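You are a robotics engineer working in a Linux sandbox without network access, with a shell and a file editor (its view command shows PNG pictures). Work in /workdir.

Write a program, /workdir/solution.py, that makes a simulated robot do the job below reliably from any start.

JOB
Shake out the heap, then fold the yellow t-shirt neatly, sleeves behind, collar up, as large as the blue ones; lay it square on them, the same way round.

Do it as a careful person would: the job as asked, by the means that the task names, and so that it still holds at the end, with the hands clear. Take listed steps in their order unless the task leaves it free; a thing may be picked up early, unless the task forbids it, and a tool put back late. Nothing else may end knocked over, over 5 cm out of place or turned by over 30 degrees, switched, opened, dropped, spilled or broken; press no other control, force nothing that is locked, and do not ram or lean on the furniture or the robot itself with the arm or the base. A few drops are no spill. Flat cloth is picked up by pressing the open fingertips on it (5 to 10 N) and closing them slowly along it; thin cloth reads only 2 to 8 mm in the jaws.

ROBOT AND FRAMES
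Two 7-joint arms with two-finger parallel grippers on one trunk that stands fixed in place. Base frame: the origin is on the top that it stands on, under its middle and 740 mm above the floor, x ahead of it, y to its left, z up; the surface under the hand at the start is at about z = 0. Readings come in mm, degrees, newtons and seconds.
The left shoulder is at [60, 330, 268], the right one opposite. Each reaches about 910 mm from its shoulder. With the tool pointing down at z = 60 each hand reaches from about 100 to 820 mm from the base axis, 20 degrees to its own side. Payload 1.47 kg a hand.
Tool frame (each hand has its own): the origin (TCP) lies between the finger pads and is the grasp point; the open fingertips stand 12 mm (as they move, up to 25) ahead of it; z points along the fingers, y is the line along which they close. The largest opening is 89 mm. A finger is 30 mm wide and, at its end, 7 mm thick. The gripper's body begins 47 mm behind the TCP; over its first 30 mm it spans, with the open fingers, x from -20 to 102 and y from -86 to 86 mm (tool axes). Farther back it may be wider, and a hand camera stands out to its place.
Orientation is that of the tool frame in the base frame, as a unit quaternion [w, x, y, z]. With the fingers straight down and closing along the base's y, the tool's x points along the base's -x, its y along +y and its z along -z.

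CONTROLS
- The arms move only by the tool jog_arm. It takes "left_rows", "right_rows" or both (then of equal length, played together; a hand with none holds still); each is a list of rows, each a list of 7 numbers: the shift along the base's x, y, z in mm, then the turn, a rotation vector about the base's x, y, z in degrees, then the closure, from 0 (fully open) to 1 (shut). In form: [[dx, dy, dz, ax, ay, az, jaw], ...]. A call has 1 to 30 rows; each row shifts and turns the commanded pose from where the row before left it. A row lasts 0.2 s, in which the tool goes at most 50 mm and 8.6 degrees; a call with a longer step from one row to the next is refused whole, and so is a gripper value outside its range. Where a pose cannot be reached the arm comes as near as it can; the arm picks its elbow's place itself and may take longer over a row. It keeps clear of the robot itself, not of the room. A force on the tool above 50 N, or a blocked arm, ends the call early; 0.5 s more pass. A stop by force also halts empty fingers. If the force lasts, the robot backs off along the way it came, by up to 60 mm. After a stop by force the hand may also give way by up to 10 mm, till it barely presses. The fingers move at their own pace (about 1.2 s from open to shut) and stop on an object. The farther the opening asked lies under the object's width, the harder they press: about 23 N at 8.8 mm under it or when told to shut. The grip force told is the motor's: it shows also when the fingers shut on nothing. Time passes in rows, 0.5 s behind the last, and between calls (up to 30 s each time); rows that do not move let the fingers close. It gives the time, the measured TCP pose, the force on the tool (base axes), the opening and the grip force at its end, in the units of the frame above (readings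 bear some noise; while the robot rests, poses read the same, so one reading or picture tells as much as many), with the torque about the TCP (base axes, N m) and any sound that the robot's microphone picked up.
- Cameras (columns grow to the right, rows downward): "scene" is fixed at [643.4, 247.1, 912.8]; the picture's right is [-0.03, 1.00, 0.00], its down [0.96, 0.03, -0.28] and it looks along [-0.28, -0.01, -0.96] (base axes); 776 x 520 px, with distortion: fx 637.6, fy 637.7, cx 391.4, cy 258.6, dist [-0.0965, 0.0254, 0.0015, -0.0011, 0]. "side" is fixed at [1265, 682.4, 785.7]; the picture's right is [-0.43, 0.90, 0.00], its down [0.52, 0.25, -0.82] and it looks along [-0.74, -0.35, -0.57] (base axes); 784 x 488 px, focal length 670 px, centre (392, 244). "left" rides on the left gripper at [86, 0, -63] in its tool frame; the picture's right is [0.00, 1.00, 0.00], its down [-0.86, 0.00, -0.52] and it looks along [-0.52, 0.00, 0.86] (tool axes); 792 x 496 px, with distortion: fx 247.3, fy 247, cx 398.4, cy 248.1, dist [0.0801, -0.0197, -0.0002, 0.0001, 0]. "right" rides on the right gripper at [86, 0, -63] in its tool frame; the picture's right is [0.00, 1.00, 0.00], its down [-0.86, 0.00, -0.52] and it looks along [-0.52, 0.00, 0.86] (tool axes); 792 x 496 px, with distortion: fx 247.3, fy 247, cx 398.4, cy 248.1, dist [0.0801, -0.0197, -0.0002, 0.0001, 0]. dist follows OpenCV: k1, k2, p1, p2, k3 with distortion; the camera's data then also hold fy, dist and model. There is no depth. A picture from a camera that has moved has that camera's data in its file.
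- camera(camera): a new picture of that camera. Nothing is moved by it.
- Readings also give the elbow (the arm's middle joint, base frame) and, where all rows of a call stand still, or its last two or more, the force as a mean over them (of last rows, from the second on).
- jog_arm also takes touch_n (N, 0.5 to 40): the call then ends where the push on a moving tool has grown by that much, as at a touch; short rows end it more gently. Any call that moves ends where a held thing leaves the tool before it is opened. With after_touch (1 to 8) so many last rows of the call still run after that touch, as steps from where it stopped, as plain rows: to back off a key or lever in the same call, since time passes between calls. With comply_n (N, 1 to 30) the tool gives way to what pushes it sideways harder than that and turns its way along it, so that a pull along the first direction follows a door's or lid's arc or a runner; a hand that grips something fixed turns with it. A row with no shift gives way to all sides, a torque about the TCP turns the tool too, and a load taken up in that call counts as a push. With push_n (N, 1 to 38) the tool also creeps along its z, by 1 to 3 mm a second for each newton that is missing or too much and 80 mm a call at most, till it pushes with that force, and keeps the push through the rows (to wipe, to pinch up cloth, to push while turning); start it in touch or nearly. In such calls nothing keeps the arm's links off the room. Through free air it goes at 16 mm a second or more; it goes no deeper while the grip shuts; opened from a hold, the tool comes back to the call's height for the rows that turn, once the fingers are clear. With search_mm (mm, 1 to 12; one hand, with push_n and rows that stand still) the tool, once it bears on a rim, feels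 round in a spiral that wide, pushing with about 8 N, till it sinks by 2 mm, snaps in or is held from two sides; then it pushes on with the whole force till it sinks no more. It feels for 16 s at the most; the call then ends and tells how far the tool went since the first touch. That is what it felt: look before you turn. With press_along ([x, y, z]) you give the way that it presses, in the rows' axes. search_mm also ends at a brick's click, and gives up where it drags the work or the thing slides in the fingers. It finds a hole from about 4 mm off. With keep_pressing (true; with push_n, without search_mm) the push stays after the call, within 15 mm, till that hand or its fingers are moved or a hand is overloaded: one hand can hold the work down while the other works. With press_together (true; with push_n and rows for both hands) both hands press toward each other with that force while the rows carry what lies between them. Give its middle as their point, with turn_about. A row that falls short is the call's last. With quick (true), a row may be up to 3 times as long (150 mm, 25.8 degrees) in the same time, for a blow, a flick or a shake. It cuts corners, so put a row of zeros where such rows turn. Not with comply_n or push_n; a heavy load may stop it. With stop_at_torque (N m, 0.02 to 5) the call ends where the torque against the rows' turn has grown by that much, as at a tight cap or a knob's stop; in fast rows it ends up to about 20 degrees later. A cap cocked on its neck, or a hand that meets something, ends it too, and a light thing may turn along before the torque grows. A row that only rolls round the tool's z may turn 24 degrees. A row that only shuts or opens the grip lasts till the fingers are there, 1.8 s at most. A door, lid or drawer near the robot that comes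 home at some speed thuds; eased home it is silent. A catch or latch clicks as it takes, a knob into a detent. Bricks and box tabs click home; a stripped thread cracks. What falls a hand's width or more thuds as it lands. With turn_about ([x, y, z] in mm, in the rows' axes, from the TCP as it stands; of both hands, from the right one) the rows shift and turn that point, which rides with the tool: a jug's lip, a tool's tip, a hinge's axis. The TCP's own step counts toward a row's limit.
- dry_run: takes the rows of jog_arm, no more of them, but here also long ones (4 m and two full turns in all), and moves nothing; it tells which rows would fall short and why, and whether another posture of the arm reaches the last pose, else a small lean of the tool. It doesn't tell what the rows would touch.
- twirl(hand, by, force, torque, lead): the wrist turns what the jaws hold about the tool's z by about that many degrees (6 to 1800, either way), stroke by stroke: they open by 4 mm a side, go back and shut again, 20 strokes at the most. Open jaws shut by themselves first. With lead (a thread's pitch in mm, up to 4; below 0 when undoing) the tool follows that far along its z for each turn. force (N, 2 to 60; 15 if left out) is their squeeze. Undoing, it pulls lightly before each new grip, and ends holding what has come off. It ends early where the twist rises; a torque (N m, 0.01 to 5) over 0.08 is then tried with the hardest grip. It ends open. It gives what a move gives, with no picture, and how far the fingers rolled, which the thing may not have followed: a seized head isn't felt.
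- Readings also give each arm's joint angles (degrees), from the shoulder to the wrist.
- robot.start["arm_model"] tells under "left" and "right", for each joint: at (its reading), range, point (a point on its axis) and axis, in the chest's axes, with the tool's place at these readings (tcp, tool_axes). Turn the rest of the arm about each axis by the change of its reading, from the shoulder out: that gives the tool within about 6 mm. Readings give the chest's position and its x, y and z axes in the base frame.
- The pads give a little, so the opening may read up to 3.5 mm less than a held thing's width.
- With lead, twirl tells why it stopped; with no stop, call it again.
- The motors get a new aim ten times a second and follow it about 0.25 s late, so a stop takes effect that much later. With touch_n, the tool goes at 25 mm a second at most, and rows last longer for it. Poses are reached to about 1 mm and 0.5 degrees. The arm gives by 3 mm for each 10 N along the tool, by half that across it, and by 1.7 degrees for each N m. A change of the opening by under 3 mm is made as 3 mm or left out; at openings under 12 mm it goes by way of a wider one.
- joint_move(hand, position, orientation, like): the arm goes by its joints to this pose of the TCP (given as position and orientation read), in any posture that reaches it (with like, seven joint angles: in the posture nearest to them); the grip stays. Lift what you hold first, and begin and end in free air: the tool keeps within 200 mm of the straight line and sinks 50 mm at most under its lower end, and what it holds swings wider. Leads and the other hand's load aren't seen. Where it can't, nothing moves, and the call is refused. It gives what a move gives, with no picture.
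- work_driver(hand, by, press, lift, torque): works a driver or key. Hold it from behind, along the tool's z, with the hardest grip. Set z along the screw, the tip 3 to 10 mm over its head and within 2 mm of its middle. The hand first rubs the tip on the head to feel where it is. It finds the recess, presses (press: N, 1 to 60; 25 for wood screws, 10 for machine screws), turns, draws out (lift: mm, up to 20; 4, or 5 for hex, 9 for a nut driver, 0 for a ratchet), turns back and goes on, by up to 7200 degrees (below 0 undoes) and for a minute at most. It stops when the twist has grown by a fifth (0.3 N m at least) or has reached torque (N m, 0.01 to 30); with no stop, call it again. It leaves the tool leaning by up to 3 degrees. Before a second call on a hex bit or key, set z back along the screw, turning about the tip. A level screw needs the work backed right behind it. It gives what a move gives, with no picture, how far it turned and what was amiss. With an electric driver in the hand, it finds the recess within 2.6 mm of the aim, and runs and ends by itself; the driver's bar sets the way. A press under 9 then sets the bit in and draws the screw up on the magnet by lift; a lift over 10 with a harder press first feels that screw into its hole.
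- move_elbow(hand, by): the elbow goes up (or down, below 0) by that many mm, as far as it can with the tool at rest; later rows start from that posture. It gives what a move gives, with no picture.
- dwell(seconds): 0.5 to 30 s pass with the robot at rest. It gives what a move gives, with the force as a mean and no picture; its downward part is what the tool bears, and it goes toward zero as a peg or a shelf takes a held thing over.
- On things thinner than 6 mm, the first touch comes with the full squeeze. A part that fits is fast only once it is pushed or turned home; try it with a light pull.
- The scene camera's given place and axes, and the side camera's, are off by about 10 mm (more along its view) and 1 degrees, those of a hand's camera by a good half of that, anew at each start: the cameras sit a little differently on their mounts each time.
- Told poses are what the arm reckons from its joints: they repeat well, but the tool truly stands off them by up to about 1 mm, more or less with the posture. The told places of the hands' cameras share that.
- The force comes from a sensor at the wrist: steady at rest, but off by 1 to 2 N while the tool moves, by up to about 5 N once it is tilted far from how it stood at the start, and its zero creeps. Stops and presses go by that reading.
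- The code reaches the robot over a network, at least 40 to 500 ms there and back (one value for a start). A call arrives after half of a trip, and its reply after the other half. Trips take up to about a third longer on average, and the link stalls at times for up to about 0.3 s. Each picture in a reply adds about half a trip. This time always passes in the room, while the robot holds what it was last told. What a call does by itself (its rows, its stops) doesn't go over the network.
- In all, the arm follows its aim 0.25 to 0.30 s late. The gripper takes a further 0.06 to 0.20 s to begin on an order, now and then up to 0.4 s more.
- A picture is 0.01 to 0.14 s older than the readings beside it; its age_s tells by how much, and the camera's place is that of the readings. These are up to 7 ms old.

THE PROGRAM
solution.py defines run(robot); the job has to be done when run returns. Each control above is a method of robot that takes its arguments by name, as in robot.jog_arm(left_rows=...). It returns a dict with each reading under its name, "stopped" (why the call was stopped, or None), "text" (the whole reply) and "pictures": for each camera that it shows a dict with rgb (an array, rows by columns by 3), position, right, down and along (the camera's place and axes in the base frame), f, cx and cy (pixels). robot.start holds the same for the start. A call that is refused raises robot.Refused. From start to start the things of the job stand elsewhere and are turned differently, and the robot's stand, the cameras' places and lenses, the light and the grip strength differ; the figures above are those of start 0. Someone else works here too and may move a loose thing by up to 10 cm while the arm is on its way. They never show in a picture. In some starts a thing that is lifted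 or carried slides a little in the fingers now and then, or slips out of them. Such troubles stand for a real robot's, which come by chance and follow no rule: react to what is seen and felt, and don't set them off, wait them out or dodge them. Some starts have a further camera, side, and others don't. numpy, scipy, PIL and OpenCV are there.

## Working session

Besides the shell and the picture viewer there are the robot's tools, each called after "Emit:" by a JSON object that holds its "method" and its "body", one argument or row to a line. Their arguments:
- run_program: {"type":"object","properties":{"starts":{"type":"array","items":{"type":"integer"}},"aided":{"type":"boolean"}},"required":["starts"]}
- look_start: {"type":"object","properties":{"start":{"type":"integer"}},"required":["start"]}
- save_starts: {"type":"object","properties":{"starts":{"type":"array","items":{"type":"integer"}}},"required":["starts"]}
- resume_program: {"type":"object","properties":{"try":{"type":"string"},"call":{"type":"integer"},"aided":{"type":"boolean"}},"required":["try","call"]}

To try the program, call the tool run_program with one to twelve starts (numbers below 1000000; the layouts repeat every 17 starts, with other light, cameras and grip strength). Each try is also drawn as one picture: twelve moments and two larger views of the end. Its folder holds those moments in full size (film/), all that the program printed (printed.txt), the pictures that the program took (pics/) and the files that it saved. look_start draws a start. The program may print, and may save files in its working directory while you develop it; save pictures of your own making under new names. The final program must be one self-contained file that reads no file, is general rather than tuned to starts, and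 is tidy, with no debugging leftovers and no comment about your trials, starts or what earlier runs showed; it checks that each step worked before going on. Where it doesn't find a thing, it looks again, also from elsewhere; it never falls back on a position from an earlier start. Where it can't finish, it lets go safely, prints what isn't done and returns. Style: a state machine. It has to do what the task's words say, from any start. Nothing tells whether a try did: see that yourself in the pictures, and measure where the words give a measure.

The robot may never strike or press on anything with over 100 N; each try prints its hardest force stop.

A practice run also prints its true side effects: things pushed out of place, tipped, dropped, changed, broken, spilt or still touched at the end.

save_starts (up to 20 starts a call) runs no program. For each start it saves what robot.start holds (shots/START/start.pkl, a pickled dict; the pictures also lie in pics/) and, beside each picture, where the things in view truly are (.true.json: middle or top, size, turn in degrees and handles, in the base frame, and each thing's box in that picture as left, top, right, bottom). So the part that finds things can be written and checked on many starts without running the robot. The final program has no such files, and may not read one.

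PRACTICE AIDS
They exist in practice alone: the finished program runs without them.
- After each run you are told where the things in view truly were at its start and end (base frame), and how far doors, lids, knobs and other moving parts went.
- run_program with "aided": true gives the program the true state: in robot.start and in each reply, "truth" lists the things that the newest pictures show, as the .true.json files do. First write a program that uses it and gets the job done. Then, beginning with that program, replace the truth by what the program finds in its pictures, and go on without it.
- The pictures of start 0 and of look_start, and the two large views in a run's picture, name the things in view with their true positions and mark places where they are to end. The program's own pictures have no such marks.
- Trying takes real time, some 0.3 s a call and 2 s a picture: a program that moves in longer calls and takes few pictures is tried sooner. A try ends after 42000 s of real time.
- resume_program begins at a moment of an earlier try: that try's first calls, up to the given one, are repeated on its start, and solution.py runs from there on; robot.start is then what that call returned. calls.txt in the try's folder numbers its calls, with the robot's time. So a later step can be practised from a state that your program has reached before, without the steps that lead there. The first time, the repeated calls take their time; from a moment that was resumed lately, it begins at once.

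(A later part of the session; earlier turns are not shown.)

```bash
cd /workdir; cat dev/acts.py dev/gen.py dev/net.py; sed -n 1,140p dev/cloth.py
```

```text
"""picks on the local cloth without arms"""
from draw import *
import time
UPv=np.array([0,0,1.]); un=lambda v:v/max(nrm(v),1e-9)
hd=lambda a:np.array([np.cos(np.radians(a)),np.sin(np.radians(a)),0]); brg=lambda v:np.degrees(np.arctan2(v[1],v[0]))
def down(closing): y=hd(closing); return np.stack([np.cross(y,-UPv),y,-UPv],1)
def tension(c,name):
    """pull of the cloth on a hand, in cloth weights"""
    m=np.zeros(c.n,bool); m[c.pins[name][0]]=1; a,b=c.ei.T; e=np.flatnonzero(m[a]!=m[b]); d=(c.x[b[e],:3]-c.x[a[e],:3])*np.where(m[a[e]],1,-1)[:,None]
    return (d*np.maximum(1-c.rest[e]/nrm(d),0)[:,None]).sum(0)/c.dt**2/9810/c.n
class Hands:
    DT=.048
    def __init__(s,c,points,closings,opening=42.,depth=60):
        s.c=c; s.p=np.array([[p[0],p[1],6.] for p in points]); s.a=np.array(closings,float); s.sq=0.
        for k in range(len(s.p)):
            z=c.layers(s.p[k])[0]; s.p[k,2]=max(z[0]*.45 if len(z) else 0,3)
        s.got=[c.grab(k,s.p[k],down(s.a[k]),opening,depth) for k in range(len(s.p))]
        s.uv=[c.uv[c.pins[k][0]] if k in c.pins else np.zeros((0,2)) for k in range(len(s.p))]
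        s.f=[s.p.copy(),s.p.copy()]; s.to(s.p,T=.3,sq=1.)
    def tick(s):
        s.f[0]+=(s.p-s.f[0])*.38; s.f[1]+=(s.f[0]-s.f[1])*.38
        s.c.advance(s.DT,{k:(s.f[1][k],down(s.a[k]),s.sq) for k in range(len(s.p))})
    def to(s,p,speed=300,T=None,a=None,sq=None):
        p=np.array(p,float)+0*s.p; n=max(int(round((T or nrm(p-s.p).max()/speed)/s.DT)),1); p0,a0,q0=s.p.copy(),s.a.copy(),s.sq
        for i in range(1,n+1):
            t=i/n; s.p=p0+t*(p-p0)
            if a is not None: s.a=a0+t*(a-a0)
            if sq is not None: s.sq=q0+t*(sq-q0)
            s.tick()
        return s
    def by(s,d,speed=300,**k): return s.to(s.p+d,speed,**k)
    def rest(s,T): return s.to(s.p,T=T)
    def stretch(s,most=560,limit=.55):
        u=un(s.p[0]-s.p[1])
        while nrm(s.p[0]-s.p[1])<most and len(s.c.pins)==2 and tension(s.c,1)@u-tension(s.c,0)@u<2*limit: s.by(np.array([u,-u])*5,T=s.DT)
        s.p=s.f[1]+np.array([-u,u])*5
    def release(s,settle=1.,sq=.4):
        s.rest(.3); s.to(s.p,T=.15,sq=sq)
        for k in range(len(s.p)): s.c.drop(k)
        s.c.settle(settle)
def pick(c,points,closings,rng,sign=1,shake='jerk',top=None,spy=None,speed=350,ahead=None):
    h=Hands(c,points,closings); two=len(points)==2
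    if not c.pins: return h
    ahead=np.cross(UPv,un((h.p[0]-h.p[1])*[1,1,0]))*sign if two else hd(closings[0]+180+rng.uniform(-70,70)) if ahead is None else ahead
    top=top or (rng.uniform(470,540) if two else rng.uniform(500,620)); d=hd(rng.uniform(0,360))*rng.uniform(0,300)
    mid=h.p.mean(0); narrow=(mid-h.p)*.12
    h.by(25*UPv,130).by(.1*d+top*.25*UPv+narrow,300); a=h.a.copy()
    if two: a=a+((brg(ahead)-a+90)%180-90)*rng.uniform(.3,1)
    h.to((h.p+.9*d)*[1,1,0]+top*UPv,420,a=a)
    if two: h.rest(.3); h.stretch()
    h.span=nrm(h.p[0]-h.p[-1]); h.rest(.2)
    for _ in range(2 if shake else 0):
        if shake=='jerk': h.by(-140*UPv,700).by(140*UPv,700)
        elif shake=='swing': h.by(110*ahead,550).by(-110*ahead,550)
    h.rest(.5); h.hang=top-c.x[:,2].min()
    if spy: spy(h,ahead)
    L=min(h.hang+20,top) ; h.to(h.p*[1,1,0]+L*UPv,speed); h.to((h.p+ahead*(L+rng.uniform(0,70)))*[1,1,0]+12*UPv,speed); h.release(); h.ahead=ahead
    return h
def heap(c,rng):
    c.flat(angle=rng.uniform(0,360),face=rng.choice([-1,1])); i=rng.integers(c.n); h=Hands(c,[c.x[i]],[0]); h.by(520*UPv,700).rest(.3)
    for z in np.linspace(450,70,5): h.to(np.r_[c.x[:,:2].mean(0)+rng.normal(size=2)*35,z],400,a=h.a+rng.normal()*30)
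    h.release()
def magic(c,names):
    """bring marks out of any state into two hands"""
    R=down(0); p=np.array([c.at(k) for k in names]); h=Hands.__new__(Hands); h.c=c; h.p=p; h.a=np.zeros(len(p)); h.sq=0; h.f=[p.copy(),p.copy()]
    for k,nm in enumerate(names): c.pins[k]=[np.array([c.marks[nm]]),np.zeros((1,3)),np.zeros((1,3)),0]
    c.weights(); return h
def mask_of(c,step=4.,half=400):
    o=(c.x[:,:2].min(0)+c.x[:,:2].max(0))/2-half; z,a,b,cnt=geometry(c,c.x,o,step,int(2*half/step)); return o,z,a,cnt
def area(c): return (mask_of(c)[1]>0).sum()*16.
"""states of the local cloth under a noisy oracle policy"""
from acts import *
import pickle,os
MESHES=[(18.5+.25*(i%10),i) for i in range(20)]
def make(mi,rng):
    U=rng.uniform
    return Cloth(*MESHES[mi],ell=U(11,16.5),mu=U(.3,.7),mug=U(.3,.6),th=U(2.6,3.3),soft=U(.05,.2),icm=U(.4,.6),damp=U(.3,1.2))
class Seen:
    def __init__(s,c):
        s.o,z,a,sums=mask_of(c); s.mask=z>0; s.area=s.mask.sum()*16.; s.q=heat(sums,4.); j,i=np.nonzero(s.mask); s.pts=np.c_[s.o[0]+4*i,s.o[1]+4*j,0*i]
        s.rim=s.pts[(ndi.distance_transform_edt(s.mask)<1.5)[j,i]]; s.best={}
        for k,nm in enumerate(TARGETS):
            for sg in(0,1): j,i=np.unravel_index(s.q[k,sg].argmax(),s.mask.shape); s.best[nm+str(sg)]=float(s.q[k,sg,j,i]),np.r_[s.o+[4*i,4*j],0]
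    def inward(s,p): return un(s.pts[nrm(s.pts-p)<60].mean(0)-p+1e-6)
    def tip(s,d): p=s.rim[(s.rim@d).argmax()]; return p+22*s.inward(p)
PAIRS=[('A0','A1',1),('H0','H1',.9),('S0','S1',.6),('A0','S1',.6),('A1','S0',.6),('H0','S1',.5),('H1','S0',.5),('H0','A1',.5),('H1','A0',.5),('H0','S0',.45),('H1','S1',.45),('H0','A0',.45),('H1','A1',.45)]
def choose(s,rng,last):
    r=rng.random(); B=s.best
    if r<.72:
        opts=[(w*min(B[a][0],B[b][0])*rng.uniform(.7,1.3),(a,b)) for a,b,w in PAIRS if nrm(B[a][1]-B[b][1])>170]
        opts+=[(.24*B[a][0]*rng.uniform(.7,1.3),(a,)) for a in B if a[0]!='N']
        v,names=max(opts)
        if v>.1: return '-'.join(names),[B[a][1]+np.r_[rng.normal(size=2)*7,0] for a in names]
        if last is not None: return 'trail',[s.tip(-last)]
    m=s.pts.mean(0); d=un(s.rim[(nrm(s.rim-m)*rng.uniform(.7,1.3,len(s.rim))).argmax()]-m)
    if r>.84:
        for _ in range(5):
            p=[s.tip(d),s.tip(hd(brg(d)+rng.uniform(70,290)))]
            if nrm(p[0]-p[1])>170: return 'tips',p
    return 'tip',[s.tip(d)]
def fold(c,rng):
    s=Seen(c); d=hd(rng.uniform(0,360)); p=[s.tip(d)] if rng.random()<.5 else [s.tip(hd(brg(d)+k)) for k in(-35,35)]
    h=Hands(c,p,[brg(s.inward(q)) for q in p]); L=rng.uniform(50,330)
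    h.by(-d*L/2+UPv*L*rng.uniform(.25,.5),300); h.to((h.p-d*L/2)*[1,1,0]+20*UPv,300); h.release()
def run(seed,until):
    rng=np.random.default_rng(seed); os.makedirs('/workdir/data',exist_ok=True); f=open(f'/workdir/data/g{seed}.pkl','ab')
    while time.time()<until and not os.path.exists('/workdir/data/stop'):
        mi=int(rng.integers(len(MESHES))); c=make(mi,rng); heap(c,rng); last=None; act=dict(kind='heap'); flats=0
        for k in range(9):
            c.set(c.x[:,:3]-np.r_[c.x[:,:2].mean(0),0]); s=Seen(c)
            if not np.isfinite(c.x).all() or s.area<15000: break
            pickle.dump(dict(mi=mi,k=k,x=c.x[:,:3].astype('f2'),area=s.area,cross=c.cross,best={a:b[0] for a,b in s.best.items()},par=(c.ell,c.mu,c.mug,c.th),**act),f); f.flush()
            if s.area>150000:
                flats+=1
                if rng.random()<.3: fold(c,rng); act=dict(kind='fold'); last=None; continue
                if flats>1 or rng.random()<.5: break
            if act['kind']=='fold' and rng.random()<.4: fold(c,rng); continue
            kind,p=choose(s,rng,last); shake=[None,'jerk','swing'][rng.integers(3)]; slip=rng.random()<.06
            def spy(h,a):
                if slip: c.drop(int(rng.integers(len(p))))
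            sign=int(rng.choice([-1,1])); h=pick(c,p,[brg(s.inward(q))+rng.normal()*15 for q in p],rng,sign,shake,spy=spy,speed=rng.uniform(280,480))
            last=getattr(h,'ahead',None); act=dict(kind=kind,shake=shake,slip=slip,uv=h.uv,span=getattr(h,'span',0),hang=getattr(h,'hang',0),sign=sign,ahead=last,q=[s.best[a][0] for a in kind.split('-') if a in s.best])
def load(pattern='g*'):
    import glob; out=[]
    for n in sorted(glob.glob(f'/workdir/data/{pattern}.pkl')):
        with open(n,'rb') as f:
            while True:
                try: out.append(pickle.load(f))
                except Exception: break
    return out
if __name__=='__main__': run(int(sys.argv[1]),time.time()+float(sys.argv[2]))
"""contour net: data and training"""
import sys; sys.path.insert(0,'/workdir/dev')
import gen,draw,pickle,time,os
from lib import *
CL={}
def cl(mi):
    if mi not in CL: CL[mi]=gen.Cloth(*gen.MESHES[mi])
    return CL[mi]
INSET=24.
def observe(c,x,rng,noise=1.):
    """outline as a chart would give it, and the maps for the labels"""
    x=np.array(x[:,:3],'f4'); m=(x[:,:2].min(0)+x[:,:2].max(0))/2; d=x[:,:2]-m
    for _ in range(2): x[:,:2]+=noise*rng.normal(size=2)*2.2*np.sin(d@rng.normal(size=2)/110+rng.uniform(0,6.3))[:,None]
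    if rng.random()<.3*noise: x[:,:2]+=rng.normal(size=2)*5*np.tanh((d@heading(rng.uniform(0,360))[:2]-rng.normal()*130)/8)[:,None]/2
    x[:,2]*=1+noise*rng.uniform(-.2,.5)
    eye=np.r_[m+rng.normal(size=2)*130*noise,rng.uniform(330,700)]; step=3.; size=int(((x[:,:2].max(0)-x[:,:2].min(0)).max()+120)/step); o=m-size*step/2
    z,a,b,cnt=draw.geometry(c,x,o,step,size,eye,4.); mask=cv2.GaussianBlur((z>0).astype('f4'),(0,0),rng.uniform(.6,1.3))+noise*.1*draw.blobs(rng,size,size//4)>rng.uniform(.35,.6)
    return Outline(Grid(np.r_[o,0],step),largest_patch(mask)),cnt
def labels(o,cnt):
    b=cv2.GaussianBlur(cnt,(0,0),7/o.grid.step); p=o.rim+INSET*o.inward; s=np.stack([o.grid.at(np.ascontiguousarray(b[...,k]),p) for k in range(4)],1)
    m=s/np.maximum(s[:,3:],1e-3); cover=np.clip((o.inside(p)-2)/8,0,1)
    q=np.array([[np.exp(-np.maximum(m[:,2]-2*(m[:,0]*u*sg+m[:,1]*v)+u*u+v*v-150,0)/(2*w*w))*cover for sg in(1,-1)] for (u,v),w in list(draw.TARGETS.values())[:3]])
    return np.c_[q.max(1).T,np.clip(np.abs(m[:,0])/262,0,1),np.clip(m[:,1]/473,0,1),np.clip((s[:,3]-2)/4,0,1)].astype('f4'),q
def sample(d,rng):
    x=d['x'].astype('f4')*[rng.choice([-1,1]),1,1]; x[:,:2]=x[:,:2]@(spin(np.array([0,0,rng.uniform(0,6.3)]))[:2,:2]*rng.uniform(.96,1.04)+rng.normal(size=(2,2))*.012)
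    o,cnt=observe(cl(d['mi']),x,rng); return o.features().astype('f2'),labels(o,cnt)[0].astype('f2')
class Net:
    def __init__(s,F,W=40,dil=(1,3,9,20,2,6),out=6,seed=0):
        r=np.random.default_rng(seed); s.dil=dil; n=lambda *sh,k=1.:(r.normal(size=sh)*k/np.sqrt(sh[0])).astype('f4')
        s.P=[n(F+1,W)]
        for d in dil: s.P+=[n(6,W),n(W+1,W,k=.6)]
        s.P+=[n(W+1,out,k=.2)]; s.P[-1][-1,:3]=-3; s.m=[0*p for p in s.P]; s.v=[0*p for p in s.P]; s.t=0
    def forward(s,X,lens,keep=False):
        P=s.P; st=np.r_[0,np.cumsum(lens)[:-1]]; s0=np.repeat(st,lens); L=np.repeat(lens,lens); i=np.arange(len(X))-s0
        h=np.maximum(X@P[0][:-1]+P[0][-1],0); mem=[h]
        for k,d in enumerate(s.dil):
            D,Wt=P[1+2*k],P[2+2*k]; idx=[s0+(i+j*d)%L for j in(-2,-1,0,1,2)]; taps=[h if j==2 else h.take(idx[j],0) for j in range(5)]
            mean=np.add.reduceat(h,st)/lens[:,None].astype('f4'); g=np.repeat(mean*D[5],lens,0)
            for j in range(5): g+=taps[j]*D[j]
            a=np.maximum(g@Wt[:-1]+Wt[-1],0); h=h+a-0*a if False else h+a; mem.append((idx,taps,mean,g,a))
        y=h@P[-1][:-1]+P[-1][-1]
        if keep: s.mem=X,lens,st,mem,h
        return 1/(1+np.exp(-np.clip(y,-20,20)))
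    def backward(s,dy,lr,wd=.02):
        X,lens,st,mem,h=s.mem; P=s.P; G=[None]*len(P); lin=lambda x,d:np.r_[x.T@d,d.sum(0)[None]]
        G[-1]=lin(h,dy); dh=dy@P[-1][:-1].T
        for k in range(len(s.dil))[::-1]:
            idx,taps,mean,g,a=mem[k+1]; D,Wt=P[1+2*k],P[2+2*k]; da=dh*(a>0); G[2+2*k]=lin(g,da); dg=da@Wt[:-1].T; sg=np.add.reduceat(dg,st)
            G[1+2*k]=np.array([np.einsum('nw,nw->w',t,dg) for t in taps]+[(sg*mean).sum(0)]); dh=dh+np.repeat(sg*D[5]/lens[:,None].astype('f4'),lens,0)
            for j in range(5): dh+=(dg if j==2 else dg.take(idx[4-j],0))*D[j]
        G[0]=lin(X,dh*(mem[0]>0)); s.t+=1
        for p,g,m,v in zip(P,G,s.m,s.v):
            m+=.1*(g-m); v+=.01*(g*g-v); p-=lr*(m/(1-.9**s.t)/(np.sqrt(v/(1-.99**s.t))+1e-8)+wd*p)
    def __call__(s,o): f=o.features(); return s.forward(f,np.array([len(f)]))
WT=np.array([3,2,2,.5,.7,.4],'f4')
def pack(items): return np.concatenate([a for a,_ in items]).astype('f4'),np.concatenate([b for _,b in items]).astype('f4'),np.array([len(a) for a,_ in items])
def score(net,val):
    X,Y,lens=pack(val); p=net.forward(X,lens); e=np.cumsum(lens); out=[]
    for k in range(3):
        r=np.array([(Y[b-n:b,k][p[b-n:b,k].argmax()],Y[b-n:b,k].max()) for b,n in zip(e,lens)]); out.append(r[:,0].sum()/r[:,1].sum())
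    return round(float((-(Y*np.log(p+1e-6)+(1-Y)*np.log(1-p+1e-6))*WT).sum(1).mean()),4),np.round(out,3).tolist()
def train(name,seconds,W=40,dil=(1,3,9,20,2,6),init=None,lr=4e-3,reuse=8):
    rng=np.random.default_rng(1); D=gen.load(); val=[sample(d,rng) for d in D[:400]]; D=D[400:]; buf=[sample(D[rng.integers(len(D))],rng) for _ in range(300)]
    net=pickle.load(open(init,'rb')) if init else Net(buf[0][0].shape[1],W,dil); t0=tl=time.time(); n=0; print('params',sum(p.size for p in net.P),len(D),flush=True)
    while time.time()<t0+seconds:
        for _ in range(24//reuse):
            it=sample(D[rng.integers(len(D))],rng)
            if len(buf)<9000: buf.append(it)
            else: buf[rng.integers(len(buf))]=it
        X,Y,lens=pack([buf[i] for i in rng.integers(len(buf),size=24)]); p=net.forward(X,lens,True); f=(time.time()-t0)/seconds
        net.backward((p-Y)*WT/len(X),np.float32(lr*min(1,n/200+.02)*(.02+.98*(1+np.cos(np.pi*min(f,1)))/2))); n+=1
        if time.time()>tl+max(seconds/15,20) or f>.999:
            tl=time.time(); D=gen.load()[400:]; net.mem=None; print(n,len(D),score(net,val),flush=True); pickle.dump(net,open(f'/workdir/data/{name}.net','wb'))
    net.mem=None; pickle.dump(net,open(f'/workdir/data/{name}.net','wb')); print('end',n,score(net,val))
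"""local two-layer t-shirt simulator (small-step PBD), mm and s"""
import sys; sys.path.insert(0,'/workdir/dev')
import numpy as np, cv2
from scipy.spatial import Delaunay
from jit import jit
EX=(1,0,0,0); EY=(0,1,0,0); EZ=(0,0,1,0); EW=(0,0,0,1); XY=(1,1,0,0); XYZ=(1,1,1,0)
nrm=lambda v:np.linalg.norm(v,axis=-1)
HEM,PIT,CUFF,TIP,SHO,HPS=[np.array(p,float) for p in((170,0),(170,268),(206,260),(262,340),(149,427),(54,473))]
def neckline(front,n=40):
    a=np.linspace(0,np.pi/2,n); return np.c_[54*np.cos(a),473-(58 if front else 13)*np.sin(a)]
def resample(P,h):
    P=np.array(P,float); s=np.r_[0,np.cumsum(nrm(np.diff(P,axis=0)))]; t=np.linspace(0,s[-1],max(int(round(s[-1]/h)),1)+1)
    return np.c_[np.interp(t,s,P[:,0]),np.interp(t,s,P[:,1])][:-1]
def outline(front,h):
    parts=[([(0,0),HEM],0),([HEM,PIT],1),([PIT,CUFF],1),([CUFF,TIP],0),([TIP,SHO],1),([SHO,HPS],1),(neckline(front),0)]
    P=[];S=[];last=0
    for p,seam in parts:
        r=resample(p,h); P+=list(r); S+=[seam or last]+[seam]*(len(r)-1); last=seam
    P=np.array(P); S=np.array(S,bool); c=neckline(front)[-1:]*[0,1]
    return np.r_[P,c,P[:0:-1]*[-1,1]],np.r_[S,False,S[:0:-1]]
def make_mesh(h,seed=0):
    rng=np.random.default_rng(seed); uv=[]; side=[]; T=[]; ids={}
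    for front in(1,0):
        B,S=outline(front,h); poly=B.astype('f4')
        dist=lambda P:np.array([cv2.pointPolygonTest(poly,(float(a),float(b)),True) for a,b in P])
        g=np.array([(x+(j%2)*h/2,y) for j,y in enumerate(np.arange(-300,800,h*.866)) for x in np.arange(-550,550,h)])
        a=rng.uniform(0,1); g=(g-[0,240])@np.array([[np.cos(a),np.sin(a)],[-np.sin(a),np.cos(a)]])+[0,240]; g=g[dist(g)>.55*h]; g+=rng.normal(size=g.shape)*.1*h
        P=np.r_[B,g]
        for it in range(4):
            t=Delaunay(P).simplices; t=t[dist(P[t].mean(1))>.08*h]
            if it<3:
                s=np.zeros_like(P); c=np.zeros(len(P))
                for k in range(3): np.add.at(s,t[:,k],P[t].mean(1)); np.add.at(c,t[:,k],1)
                P[len(B):]=(s/np.maximum(c,1)[:,None])[len(B):]
        d1,d2=P[t[:,1]]-P[t[:,0]],P[t[:,2]]-P[t[:,0]]; flip=((d1[:,0]*d2[:,1]-d1[:,1]*d2[:,0])>0)!=bool(front); t[flip]=t[flip][:,::-1]
        m=[]
        for i,p in enumerate(P):
            seam=i<len(B) and S[i]; key=tuple(np.round(p,2)) if seam else (front,i,0)
            if key not in ids: ids[key]=len(uv); uv.append(p); side.append(0 if seam else 2*front-1)
            m.append(ids[key])
        T.append(np.c_[np.array(m)[t],np.full(len(t),front)])
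    return np.array(uv),np.array(side),np.concatenate(T)

@jit
def bend(x:'V',acc:'V',bi:'I',bk:'V',nb:'i',n:'i'):
    for i in range(n):
        acc[i]=0.
    for j in range(nb):
        e=j*4
        a=bi[e]
        b=bi[e+1]
        c=bi[e+2]
        d=bi[e+3]
        k=bk[j]
        f=x[a]*X(k)+x[b]*Y(k)+x[c]*Z(k)+x[d]*W(k)
        acc[a]-=f*X(k)
        acc[b]-=f*Y(k)
        acc[c]-=f*Z(k)
        acc[d]-=f*W(k)
@jit
def normals(x:'V',tri:'I',nt:'i',vn:'V',n:'i'):
    for i in range(n):
        vn[i]=0.
    for j in range(nt):
        e=j*4
        a=tri[e]
        b=tri[e+1]
        c=tri[e+2]
        f=cross(x[b]-x[a],x[c]-x[a])
        vn[a]+=f
        vn[b]+=f
        vn[c]+=f
    for i in range(n):
        f=vn[i]
        vn[i]=f*rsqrt(dot(f,f)+1e-6)
@jit
def broad(x:'V',n:'i',tri:'I',nt:'i',head:'I',nxt:'I',cell:'I',cand:'I',start:'I',old:'I',oldstart:'I',tmp:'I',cnt:'I',r:'f',lo:'f',inv:'f'):
    for i in range(n):
        p=floor(min(max((x[i]-lo)*inv,0.),62.))
        h=int(X(p)+Y(p)*64.+Z(p)*4096.)
        cell[i]=h
        nxt[i]=head[h]
        head[h]=i
        cnt[i]=0
    for t in range(nt):
        e=t*4
        a=tri[e]
        b=tri[e+1]
        c=tri[e+2]
        xa=x[a]
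        e1=x[b]-xa
        e2=x[c]-xa
        p=floor(min(max((min(min(xa,x[b]),x[c])-r-lo)*inv,0.),62.))
        q=floor(min(max((max(max(xa,x[b]),x[c])+r-lo)*inv,0.),62.))
        nn=cross(e1,e2)
        a2=dot(nn,nn)+1e-4
        g1=cross(e2,nn)/a2
        g2=cross(nn,e1)/a2
        nn=nn*rsqrt(a2)
        m1=-r*sqrt(dot(g1,g1))*.8
        m2=-r*sqrt(dot(g2,g2))*.8
        m0=1.+r*sqrt(dot(g1+g2,g1+g2))*.8
        x0=int(X(p))
        x1=int(X(q))+1
        for kz in range(int(Z(p)),int(Z(q))+1):
            for ky in range(int(Y(p)),int(Y(q))+1):
                h=(kz<<12)+(ky<<6)
                for kx in range(h+x0,h+x1):
                    i=head[kx]
                    while i>=0:
                        d=x[i]-xa
                        u=dot(d,g1)
                        v=dot(d,g2)
                        if max(max(abs(dot(d,nn))-r,(m1-u)),max(m2-v,u+v-m0))<0.:
                            if i!=a and i!=b and i!=c and cnt[i]<64:
                                tmp[(i<<6)+cnt[i]]=t
                                cnt[i]+=1
                        i=nxt[i]
    m=0
    for i in range(n):
        head[cell[i]]=-1
        start[i]=m
        h=oldstart[i]
        b=oldstart[i+1]
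        for kx in range(cnt[i]):
            t=tmp[(i<<6)+kx]
            c=0
            while h<b and old[h*2]<t:
                h+=1
            if h<b and old[h*2]==t:
                c=old[h*2+1]
            cand[m*2]=t
            cand[m*2+1]=c
            m+=1
    start[n]=m
    return m
@jit
def narrow(x:'V',w:'F',n:'i',tri:'I',nt:'i',tg:'V',cand:'I',start:'I',ci:'I',cd:'V',r:'f',ghost:'I'):
    for t in range(nt):
        e=t*4
```

```bash
cd /workdir; cat dev/sheet.py dev/z.py; for s in 0 1 2 3 9 14; do echo == $s; grep -E "HOLD|SEE|  the |Not done" runs/007_start$s/printed.txt | cut -c1-170; done
```

```text
import sys,glob,cv2,numpy as np
def sheet(files,cols=6,size=300,out='/tmp/m.jpg'):
    ims=[cv2.resize(cv2.imread(f),(size,size),interpolation=cv2.INTER_AREA) for f in files]
    while len(ims)%cols: ims.append(ims[0]*0)
    cv2.imwrite(out,np.vstack([np.hstack(ims[i:i+cols]) for i in range(0,len(ims),cols)]))
if __name__=='__main__':
    sheet([f for p in sys.argv[3:] for f in sorted(glob.glob(p))],int(sys.argv[1]),int(sys.argv[2]))
import sys,cv2,glob,numpy as np
sys.path.insert(0,'/workdir/dev')
from pm import mont
items=[]
for a in sys.argv[3:]:
    g,*crop=a.split(':')
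    for f in sorted(glob.glob('/workdir/runs/'+g)):
        im=cv2.imread(f)
        if crop: x0,y0,x1,y1=map(int,crop[0].split(',')); im=im[y0:y1,x0:x1]
        items.append((np.clip(im*min(115/np.median(im),2.5),0,255).astype('u1'),f.split('/runs/')[1][:3]+' '+f.split('/')[-1][:-4]))
mont(items,int(sys.argv[1]),int(sys.argv[2]))
== 0
  SEE 1 area 33600 open 0 flat 0 face 0 [] contrast 0.000 None TRUE open 0.18 top 129.0 cross 8
  HOLD one {'l': [573.0, 329.0]} spot [251. 523.] 312 top 548 strain [0.0] 2s
  SEE 2 area 53044 open 0 flat 0 face 0 [] contrast 0.000 None TRUE open 0.32 top 55.0 cross -6
  HOLD HS {'l': [268.0, 519.0], 'r': [496.0, 213.0]} spot [274. 418.] 336 top 410 strain [0.6, 0.3] 2s
  SEE 3 area 98172 open 0 flat 0 face 0 [] contrast 0.000 None TRUE open 0.57 top 38.0 cross 37
  HOLD HH {'l': [571.0, 469.0], 'r': [496.0, 255.0]} spot [232. 375.] 348 top 475 strain [0.8, 0.7] 4s
  SEE 4 area 101356 open 0 flat 0 face 0 [] contrast 0.000 None TRUE open 0.59 top 45.0 cross -75
  HOLD AA {'l': [576.0, 388.0], 'r': [470.0, 197.0]} spot [317. 419.] 324 top 438 strain [2.2, 0.0] 3s
  SEE 5 area 86104 open 0 flat 0 face 0 [] contrast 0.000 None TRUE open 0.5 top 53.0 cross 44
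  HOLD HS {'l': [354.0, 504.0], 'r': [629.0, 292.0]} spot [317. 419.] 336 top 410 strain [1.0, 0.9] 3s
  the left hand did not get where it was sent
Not done: the yellow shirt does not lie folded on the pile. Stopped while seeing how the yellow shirt lies: the yellow shirt cannot be found.
== 1
  SEE 1 area 37080 open 0 flat 0 face 0 [] contrast 0.000 None TRUE open 0.18 top 129.0 cross 8
  HOLD one {'l': [559.0, 362.0]} spot [243. 523.] 312 top 548 strain [7.6] 3s
  SEE 2 area 69904 open 0 flat 0 face 0 [] contrast 0.000 None TRUE open 0.37 top 56.0 cross 3
  HOLD AS {'l': [267.0, 437.0], 'r': [519.0, 265.0]} spot [266. 418.] 336 top 429 strain [5.1, 0.0] 2s
  SEE 3 area 73276 open 0 flat 0 face 0 [] contrast 0.000 None TRUE open 0.37 top 60.0 cross 41
  HOLD one {'l': [396.0, 642.0]} spot [306. 546.] 312 top 548 strain [2.7] 3s
  SEE 4 area 71128 open 0 flat 0 face 0 [] contrast 0.000 None TRUE open 0.38 top 53.0 cross 25
  HOLD HS {'l': [318.0, 529.0], 'r': [604.0, 221.0]} spot [308. 418.] 336 top 410 strain [0.6, 0.0] 3s
  SEE 5 area 133132 open 0 flat 0 face 0 [64.3  0.   5.9  1.4 20.5] contrast 0.000 ([640.0, 312.0], 157) TRUE open 0.71 top 29.0 cross 89
  HOLD HH {'l': [673.0, 473.0], 'r': [560.0, 184.0]} spot [246. 354.] 348 top 475 strain [1.2, 0.0] 4s
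  SEE 7 area 153056 open 1 flat 1 face 1 [15.7  4.4  6.9  7.5  9.4] contrast 0.064 ([236.0, 349.0], 344) TRUE open 0.82 top 45.0 cross -125
  the left hand holds no cloth
  the left hand holds no cloth
  the arms cannot make the fold where the shirt lies
  HOLD AA {'l': [617.0, 337.0], 'r': [574.0, 135.0]} spot [329. 440.] 324 top 438 strain [0.3, 0.0] 2s
  SEE 12 area 92140 open 0 flat 0 face 0 [] contrast 0.000 None TRUE open 0.48 top 44.0 cross 44
  HOLD HH {'l': [415.0, 498.0], 'r': [266.0, 370.0]} spot [224. 374.] 348 top 475 strain [3.9, 0.5] 2s
  SEE 13 area 97192 open 0 flat 0 face 0 [] contrast 0.000 None TRUE open 0.51 top 53.0 cross 37
  HOLD HS {'l': [257.0, 462.0], 'r': [643.0, 239.0]} spot [350. 462.] 324 top 410 strain [8.0, 0.6] 2s
  SEE 14 area 92744 open 0 flat 0 face 0 [] contrast 0.000 None TRUE open 0.48 top 52.0 cross 109
  HOLD HH {'l': [237.0, 280.0], 'r': [496.0, 271.0]} spot [246. 354.] 348 top 475 strain [5.8, 0.0] 2s
  the move was stopped: stopped in row 6 (left hand): the arm was blocked (forearm on something outside); the commanded pose is now the measured one
  SEE 15 area 71992 open 0 flat 0 face 0 [] contrast 0.000 None TRUE open 0.38 top 50.0 cross 9
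  HOLD HS {'l': [609.0, 537.0], 'r': [278.0, 504.0]} spot [266. 418.] 348 top 410 strain [2.8, 0.6] 2s
  SEE 16 area 158060 open 1 flat 1 face 1 [12.2  3.7  3.1  7.4  6.6] contrast 0.049 ([341.0, 143.0], 61) TRUE open 0.85 top 49.0 cross 112
  the shirt does not lie on the bare table
  HOLD HH {'l': [248.0, 246.0], 'r': [472.0, 121.0]} spot [203. 353.] 348 top 414 strain [6.2, 0.1] 4s
Not done: the yellow shirt does not lie folded on the pile. Stopped while shaking the shirt out: time cap.
== 2
  SEE 1 area 32840 open 0 flat 0 face 0 [] contrast 0.000 None TRUE open 0.18 top 131.0 cross 8
  HOLD one {'r': [352.0, -159.0]} spot [ 640. -122.] 180 top 548 strain [0.0] 2s
  SEE 2 area 57192 open 0 flat 0 face 0 [] contrast 0.000 None TRUE open 0.32 top 54.0 cross -25
  HOLD one {'r': [239.0, -115.0]} spot [ 640. -122.] 180 top 548 strain [0.0] 1s
  SEE 3 area 73616 open 0 flat 0 face 0 [] contrast 0.000 None TRUE open 0.41 top 42.0 cross 6
  HOLD HS {'l': [226.0, -54.0], 'r': [610.0, -127.0]} spot [531.  25.] 228 top 410 strain [2.6, 0.0] 3s
  SEE 4 area 132876 open 0 flat 0 face 0 [64.1 -1.6  0.4 36.3 20.6] contrast 0.000 ([685.0, -85.0], 178) TRUE open 0.73 top 48.0 cross -0
  HOLD AA {'l': [290.0, 71.0], 'r': [284.0, -213.0]} spot [531.  67.] 228 top 438 strain [2.4, 0.2] 4s
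  SEE 5 area 145588 open 0 flat 0 face 0 [20.8  4.   9.1 13.1 13.6] contrast 0.000 ([185.0, -155.0], 36) TRUE open 0.78 top 36.0 cross -85
  HOLD SS {'l': [350.0, 198.0], 'r': [565.0, -112.0]} spot [467.  87.] 240 top 410 strain [4.8, 0.3] 3s
  SEE 6 area 132248 open 0 flat 0 face 0 [63.5  0.5  9.6  1.7 21. ] contrast 0.000 ([341.0, -236.0], 64) TRUE open 0.71 top 38.0 cross -94
  HOLD HH {'l': [216.0, -146.0], 'r': [492.0, -287.0]} spot [575. -17.] 216 top 414 strain [1.8, 0.0] 5s
  the move was stopped: stopped in row 7 (left hand): the held thing left the tool; the commanded pose is now the measured one
  SEE 7 area 118096 open 0 flat 0 face 0 [] contrast 0.000 None TRUE open 0.64 top 55.0 cross -54
  HOLD SS {'l': [262.0, 38.0], 'r': [554.0, -250.0]} spot [531.  25.] 228 top 410 strain [3.1, 0.0] 3s
  SEE 8 area 128424 open 0 flat 0 face 0 [65.1  0.2 10.6  1.6 23.1] contrast 0.000 ([363.0, -271.0], 53) TRUE open 0.69 top 39.0 cross -91
  HOLD HH {'l': [260.0, -159.0], 'r': [501.0, -342.0]} spot [574.  26.] 216 top 475 strain [9.0, 0.0] 4s
  the right hand holds no cloth
  SEE 9 area 127364 open 0 flat 0 face 0 [65.4  0.9 11.3  4.7 23.7] contrast 0.000 ([367.0, -279.0], 53) TRUE open 0.69 top 39.0 cross -86
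  HOLD HH {'l': [275.0, -162.0], 'r': [501.0, -350.0]} spot [575. -17.] 216 top 414 strain [3.3, 0.0] 4s
  SEE 11 area 148324 open 1 flat 1 face 1 [14.5  0.5  9.2  8.1 12. ] contrast 0.020 ([580.0, -7.0], 218) TRUE open 0.8 top 28.0 cross 127
  SEE 11 area 126484 open 0 flat 0 face 0 [26.3 -0.6 22.9  8.7 24.2] contrast 0.000 ([587.0, -26.0], 211) TRUE open 0.68 top 53.0 cross 90
  HOLD HH {'l': [503.0, 53.0], 'r': [625.0, -136.0]} spot [574.  26.] 216 top 475 strain [7.8, 0.0] 3s
  SEE 13 area 153336 open 1 flat 1 face 1 [12.9  1.9  8.8  5.7  9.3] contrast 0.027 ([583.0, 35.0], 219) TRUE open 0.82 top 46.0 cross 124
  the arms do not take the postures asked
  the move was stopped: stopped in row 1 (left hand): the arm was blocked (upper arm on something outside); the commanded pose is now the measured one
  the right hand holds no cloth
  SEE 18 area 105504 open 0 flat 0 face 0 [] contrast 0.000 None TRUE open 0.56 top 41.0 cross 32
  HOLD one {'r': [203.0, -96.0]} spot [ 640. -122.] 180 top 548 strain [0.0] 1s
Not done: the yellow shirt does not lie folded on the pile. Stopped while shaking the shirt out: time cap.
== 3
  SEE 1 area 34272 open 0 flat 0 face 0 [] contrast 0.000 None TRUE open 0.18 top 129.0 cross 8
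  HOLD one {'r': [269.0, -135.0]} spot [616. -21.] 192 top 548 strain [0.0] 2s
  SEE 2 area 55356 open 0 flat 0 face 0 [] contrast 0.000 None TRUE open 0.32 top 57.0 cross -36
  HOLD one {'r': [208.0, -6.0]} spot [616. -21.] 192 top 548 strain [0.0] 1s
  SEE 3 area 60936 open 0 flat 0 face 0 [] contrast 0.000 None TRUE open 0.36 top 41.0 cross 33
  HOLD HH {'l': [574.0, -27.0], 'r': [267.0, -31.0]} spot [554.  44.] 216 top 475 strain [4.1, 0.0] 3s
  SEE 4 area 53876 open 0 flat 0 face 0 [] contrast 0.000 None TRUE open 0.33 top 63.0 cross 17
  HOLD one {'r': [496.0, -201.0]} spot [616. -21.] 192 top 548 strain [0.1] 3s
  SEE 5 area 63184 open 0 flat 0 face 0 [] contrast 0.000 None TRUE open 0.37 top 49.0 cross 14
  HOLD one {'r': [420.0, -118.0]} spot [616. -21.] 192 top 548 strain [0.0] 2s
  SEE 6 area 58696 open 0 flat 0 face 0 [] contrast 0.000 None TRUE open 0.33 top 68.0 cross -22
  HOLD SS {'l': [583.0, -3.0], 'r': [207.0, -74.0]} spot [470. 130.] 240 top 410 strain [6.7, 2.4] 4s
  SEE 7 area 110528 open 0 flat 0 face 0 [] contrast 0.000 None TRUE open 0.62 top 42.0 cross 54
  HOLD HH {'l': [152.0, 46.0], 'r': [318.0, -165.0]} spot [554.  44.] 216 top 475 strain [7.9, 0.0] 3s
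  the right hand holds no cloth
  SEE 8 area 109668 open 0 flat 0 face 0 [] contrast 0.000 None TRUE open 0.61 top 41.0 cross 53
  HOLD HH {'l': [164.0, 38.0], 'r': [319.0, -174.0]} spot [513. 130.] 228 top 475 strain [7.4, 0.9] 5s
  the right hand holds no cloth
  SEE 9 area 33620 open 0 flat 0 face 0 [] contrast 0.000 None TRUE open 0.19 top 95.0 cross -2
  HOLD one {'r': [156.0, -189.0]} spot [ 550. -168.] 144 top 548 strain [0.5] 1s
  SEE 10 area 63376 open 0 flat 0 face 0 [] contrast 0.000 None TRUE open 0.36 top 48.0 cross 8
  HOLD one {'r': [534.0, -149.0]} spot [616. -21.] 192 top 548 strain [0.0] 1s
  SEE 11 area 68144 open 0 flat 0 face 0 [] contrast 0.000 None TRUE open 0.39 top 48.0 cross 1
  HOLD SS {'l': [611.0, -15.0], 'r': [271.0, -212.0]} spot [470. 130.] 240 top 410 strain [7.2, 2.1] 3s
  SEE 12 area 105228 open 0 flat 0 face 0 [] contrast 0.000 None TRUE open 0.59 top 34.0 cross 47
  HOLD HH {'l': [168.0, 66.0], 'r': [398.0, -129.0]} spot [554.  44.] 216 top 475 strain [7.9, 0.0] 3s
  SEE 14 area 143608 open 0 flat 1 face 1 [19.2  0.6  9.6 11.3 14.7] contrast 0.000 ([572.0, 57.0], 218) TRUE open 0.82 top 38.0 cross -119
  the arms cannot make the fold where the shirt lies
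  HOLD one {'r': [244.0, -222.0]} spot [ 550. -168.] 144 top 548 strain [0.2] 3s
Not done: the yellow shirt does not lie folded on the pile. Stopped while shaking the shirt out: time cap.
== 9
  SEE 1 area 33896 open 0 flat 0 face 0 [] contrast 0.000 None TRUE open 0.17 top 129.0 cross 8
  HOLD one {'r': [377.0, -341.0]} spot [ 625. -237.] 156 top 548 strain [0.0] 2s
  SEE 2 area 53372 open 0 flat 0 face 0 [] contrast 0.000 None TRUE open 0.31 top 64.0 cross -21
  HOLD HS {'l': [264.0, -85.0], 'r': [607.0, -251.0]} spot [ 628. -110.] 204 top 410 strain [8.7, 0.0] 3s
  SEE 3 area 98840 open 0 flat 0 face 0 [] contrast 0.000 None TRUE open 0.55 top 37.0 cross -9
  HOLD HH {'l': [583.0, 85.0], 'r': [366.0, -101.0]} spot [629. -25.] 216 top 414 strain [9.1, 0.0] 4s
  SEE 4 area 105592 open 0 flat 0 face 0 [] contrast 0.000 None TRUE open 0.58 top 71.0 cross 3
  HOLD HH {'l': [510.0, 77.0], 'r': [658.0, -156.0]} spot [587.  18.] 216 top 475 strain [8.8, 0.0] 4s
  SEE 5 area 115252 open 0 flat 0 face 0 [] contrast 0.000 None TRUE open 0.64 top 59.0 cross 9
  HOLD HH {'l': [500.0, 129.0], 'r': [664.0, -79.0]} spot [628. -68.] 204 top 475 strain [4.5, 0.0] 4s
  SEE 6 area 115608 open 0 flat 0 face 0 [] contrast 0.000 None TRUE open 0.65 top 60.0 cross 1
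  HOLD HH {'l': [589.0, 49.0], 'r': [683.0, -198.0]} spot [628. -68.] 204 top 475 strain [7.7, 0.0] 4s
  SEE 7 area 117484 open 0 flat 0 face 0 [] contrast 0.000 None TRUE open 0.65 top 56.0 cross 6
  HOLD one {'r': [700.0, -190.0]} spot [ 625. -237.] 156 top 548 strain [0.0] 2s
  SEE 8 area 82112 open 0 flat 0 face 0 [] contrast 0.000 None TRUE open 0.47 top 62.0 cross -3
  HOLD HS {'l': [203.0, -69.0], 'r': [617.0, -237.0]} spot [607. -46.] 216 top 410 strain [6.9, 0.0] 4s
  SEE 9 area 60912 open 0 flat 0 face 0 [] contrast 0.000 None TRUE open 0.35 top 44.0 cross 6
  HOLD HH {'l': [471.0, -171.0], 'r': [745.0, -229.0]} spot [628. -68.] 204 top 475 strain [9.7, 0.0] 2s
  the move was stopped: stopped in row 14 (left hand): the held thing left the tool; the commanded pose is now the measured one
  SEE 10 area 28164 open 0 flat 0 face 0 [] contrast 0.000 None TRUE open 0.14 top 127.0 cross 3
  HOLD one {'r': [226.0, -454.0]} spot [482.  84.] 252 top 548 strain [0.0] 1s
  SEE 11 area 49636 open 0 flat 0 face 0 [] contrast 0.000 None TRUE open 0.28 top 76.0 cross 0
  HOLD one {'r': [454.0, -238.0]} spot [ 625. -237.] 156 top 548 strain [0.0] 1s
  SEE 12 area 69616 open 0 flat 0 face 0 [] contrast 0.000 None TRUE open 0.4 top 47.0 cross 2
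  HOLD HS {'l': [202.0, -50.0], 'r': [616.0, -223.0]} spot [ 628. -110.] 204 top 410 strain [9.5, 0.0] 2s
  SEE 13 area 86104 open 0 flat 0 face 0 [] contrast 0.000 None TRUE open 0.49 top 56.0 cross 1
  HOLD HH {'l': [418.0, -268.0], 'r': [697.0, -315.0]} spot [291.  66.] 312 top 414 strain [0.5, 0.0] 2s
  SEE 14 area 114804 open 0 flat 0 face 0 [] contrast 0.000 None TRUE open 0.64 top 51.0 cross 11
  HOLD HH {'l': [388.0, 166.0], 'r': [184.0, -18.0]} spot [587.  18.] 216 top 475 strain [2.3, 0.2] 2s
Not done: the yellow shirt does not lie folded on the pile. Stopped while shaking the shirt out: time cap.
== 14
  SEE 1 area 30804 open 0 flat 0 face 0 [] contrast 0.000 None TRUE open 0.18 top 131.0 cross 8
  HOLD one {'l': [245.0, 102.0]} spot [ 631. -211.] 156 top 548 strain [0.0] 1s
  SEE 2 area 55640 open 0 flat 0 face 0 [] contrast 0.000 None TRUE open 0.32 top 71.0 cross -15
  HOLD one {'l': [342.0, -67.0]} spot [ 631. -211.] 156 top 548 strain [0.0] 1s
  SEE 3 area 67336 open 0 flat 0 face 0 [] contrast 0.000 None TRUE open 0.39 top 58.0 cross 55
  HOLD HS {'l': [241.0, -33.0], 'r': [629.0, -205.0]} spot [ 270. -317.] 48 top 410 strain [0.0, 0.2] 2s
  SEE 4 area 91496 open 0 flat 0 face 0 [] contrast 0.000 None TRUE open 0.52 top 63.0 cross 45
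  HOLD AS {'l': [74.0, -164.0], 'r': [389.0, -114.0]} spot [ 185. -274.] 60 top 429 strain [2.4, 2.4] 3s
  SEE 5 area 127964 open 0 flat 0 face 0 [48.8  1.7 15.6  2.2 23.4] contrast 0.000 ([383.0, 48.0], 245) TRUE open 0.73 top 56.0 cross 96
  HOLD HH {'l': [238.0, 86.0], 'r': [508.0, -46.0]} spot [ 185. -274.] 48 top 475 strain [2.1, 2.7] 5s
  SEE 6 area 54468 open 0 flat 0 face 0 [] contrast 0.000 None TRUE open 0.34 top 45.0 cross 33
  HOLD one {'l': [333.0, -362.0]} spot [ 631. -168.] 168 top 548 strain [0.0] 2s
  SEE 7 area 72464 open 0 flat 0 face 0 [] contrast 0.000 None TRUE open 0.42 top 44.0 cross -6
  HOLD HS {'l': [169.0, -124.0], 'r': [638.0, -171.0]} spot [ 270. -317.] 36 top 410 strain [0.0, 0.2] 2s
  SEE 8 area 109348 open 0 flat 0 face 0 [] contrast 0.000 None TRUE open 0.62 top 55.0 cross 33
  HOLD AA {'l': [260.0, -107.0], 'r': [508.0, -174.0]} spot [ 185. -274.] 48 top 438 strain [1.3, 3.3] 4s
  the right hand holds no cloth
  SEE 9 area 103472 open 0 flat 0 face 0 [] contrast 0.000 None TRUE open 0.6 top 55.0 cross 32
  HOLD SS {'l': [158.0, -143.0], 'r': [565.0, -274.0]} spot [ 249. -296.] 60 top 410 strain [1.1, 0.4] 3s
  SEE 10 area 119752 open 0 flat 0 face 0 [] contrast 0.000 None TRUE open 0.68 top 67.0 cross 66
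  HOLD HH {'l': [310.0, 33.0], 'r': [567.0, -114.0]} spot [ 164. -296.] 36 top 475 strain [0.6, 0.5] 3s
  SEE 11 area 67552 open 0 flat 0 face 0 [] contrast 0.000 None TRUE open 0.4 top 65.0 cross -32
  HOLD SS {'l': [612.0, -109.0], 'r': [273.0, -410.0]} spot [ 249. -296.] 60 top 410 strain [0.4, 2.9] 2s
  SEE 12 area 115384 open 0 flat 0 face 0 [] contrast 0.000 None TRUE open 0.65 top 69.0 cross 27
  HOLD AA {'l': [121.0, -84.0], 'r': [384.0, -29.0]} spot [ 185. -274.] 48 top 438 strain [0.9, 5.8] 2s
  the right hand holds no cloth
  SEE 13 area 112444 open 0 flat 0 face 0 [] contrast 0.000 None TRUE open 0.64 top 69.0 cross 28
  HOLD AA {'l': [119.0, -97.0], 'r': [377.0, -41.0]} spot [ 185. -274.] 48 top 438 strain [2.4, 0.7] 2s
  SEE 14 area 63948 open 0 flat 0 face 0 [] contrast 0.000 None TRUE open 0.38 top 40.0 cross -46
  HOLD one {'l': [296.0, 196.0]} spot [ 631. -168.] 168 top 548 strain [0.1] 1s
Not done: the yellow shirt does not lie folded on the pile. Stopped while shaking the shirt out: time cap.
```

```bash
cd /workdir; python dev/sheet.py 6 320 'runs/007_start0/c*.jpg' 'runs/007_start1/c*.jpg' ; cp /tmp/m.jpg /tmp/m1.jpg; python dev/sheet.py 6 320 'runs/007_start2/c*.jpg'  ; cp /tmp/m.jpg /tmp/m2.jpg; python dev/sheet.py 6 320 'runs/007_start3/c*.jpg' 'runs/007_start9/c*.jpg'; cp /tmp/m.jpg /tmp/m3.jpg
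```

```text
(no output)
```

View /tmp/m1.jpg

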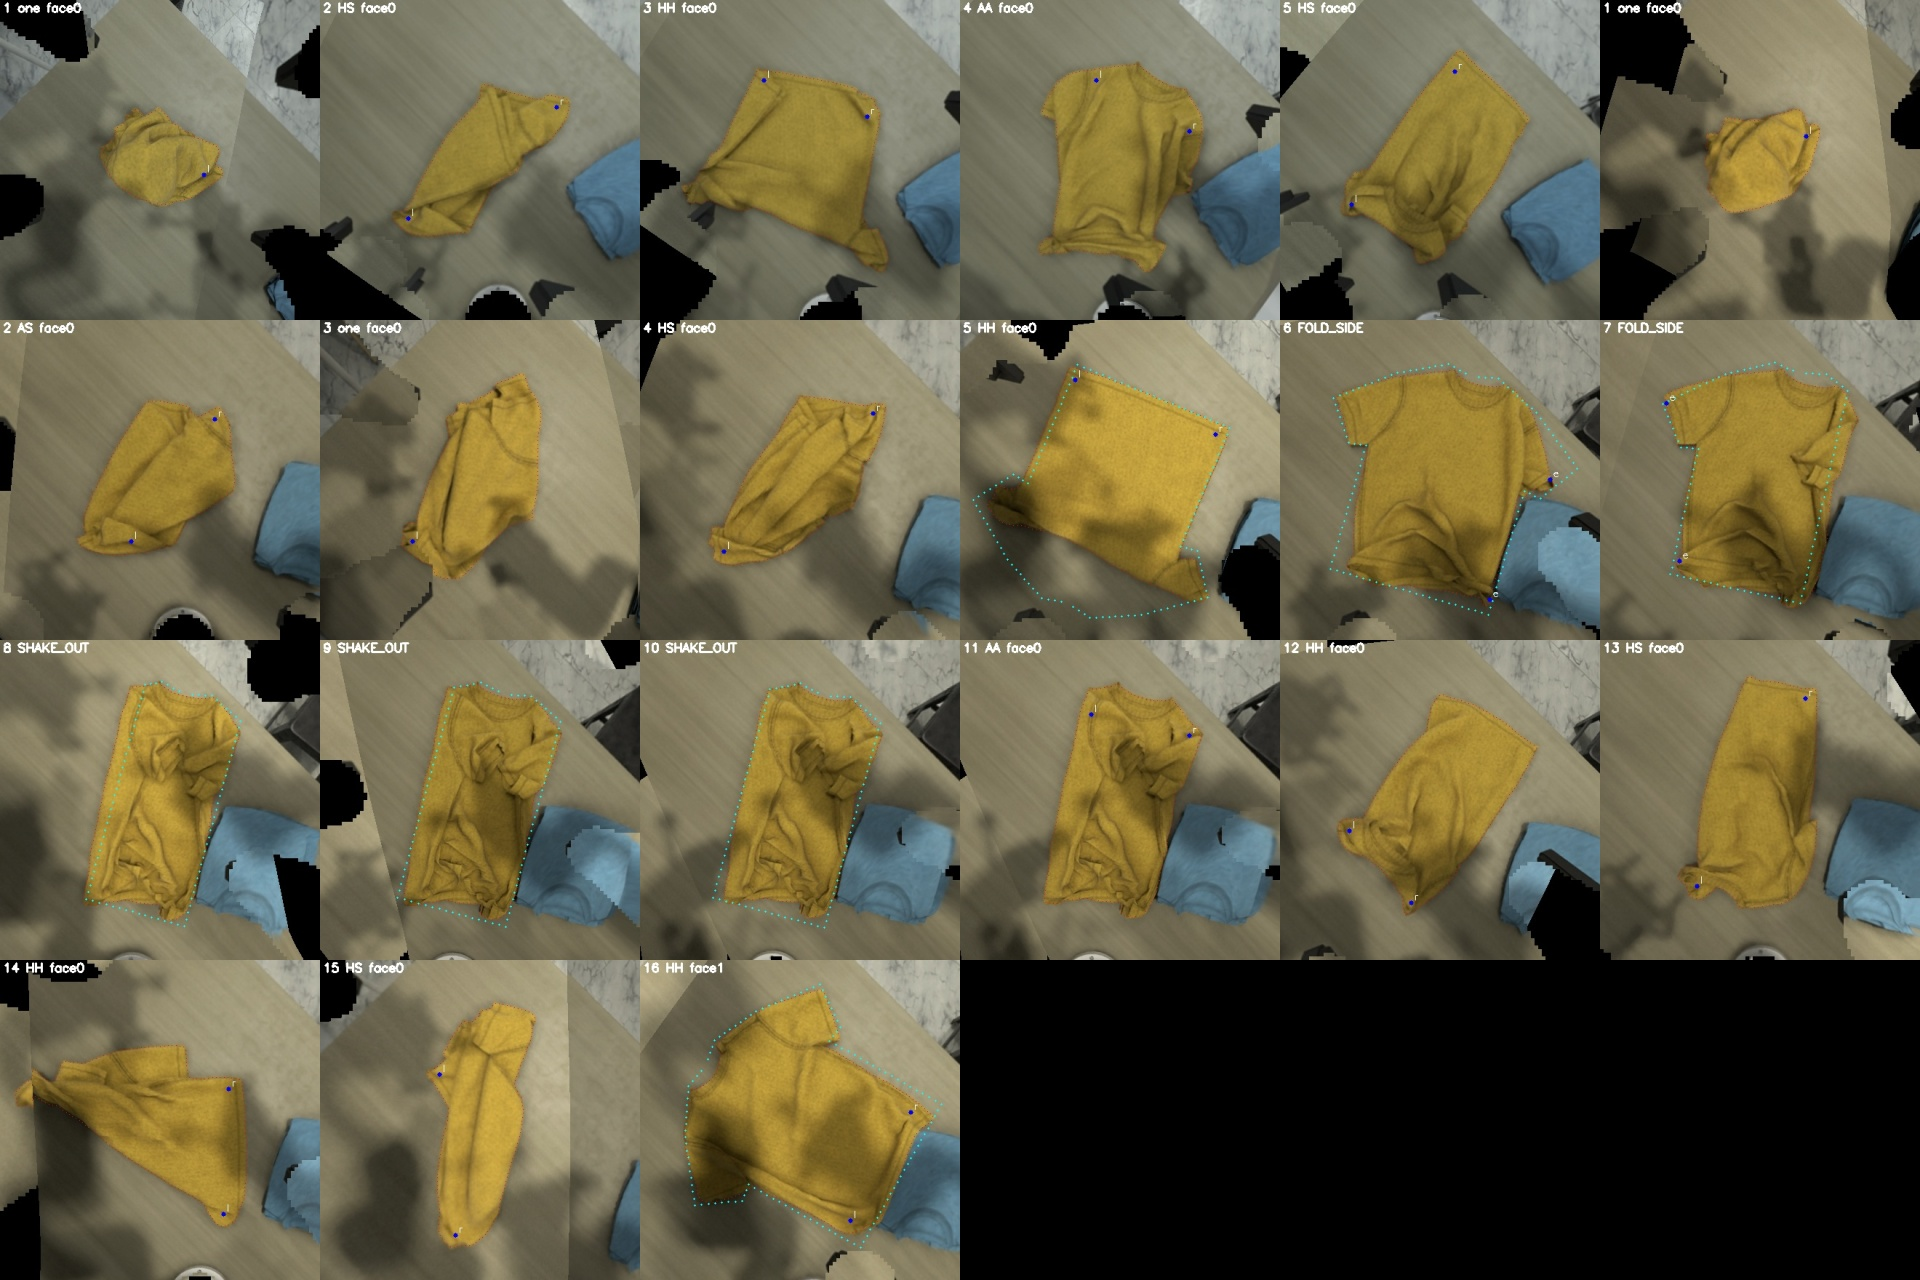

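View /tmp/m3.jpg

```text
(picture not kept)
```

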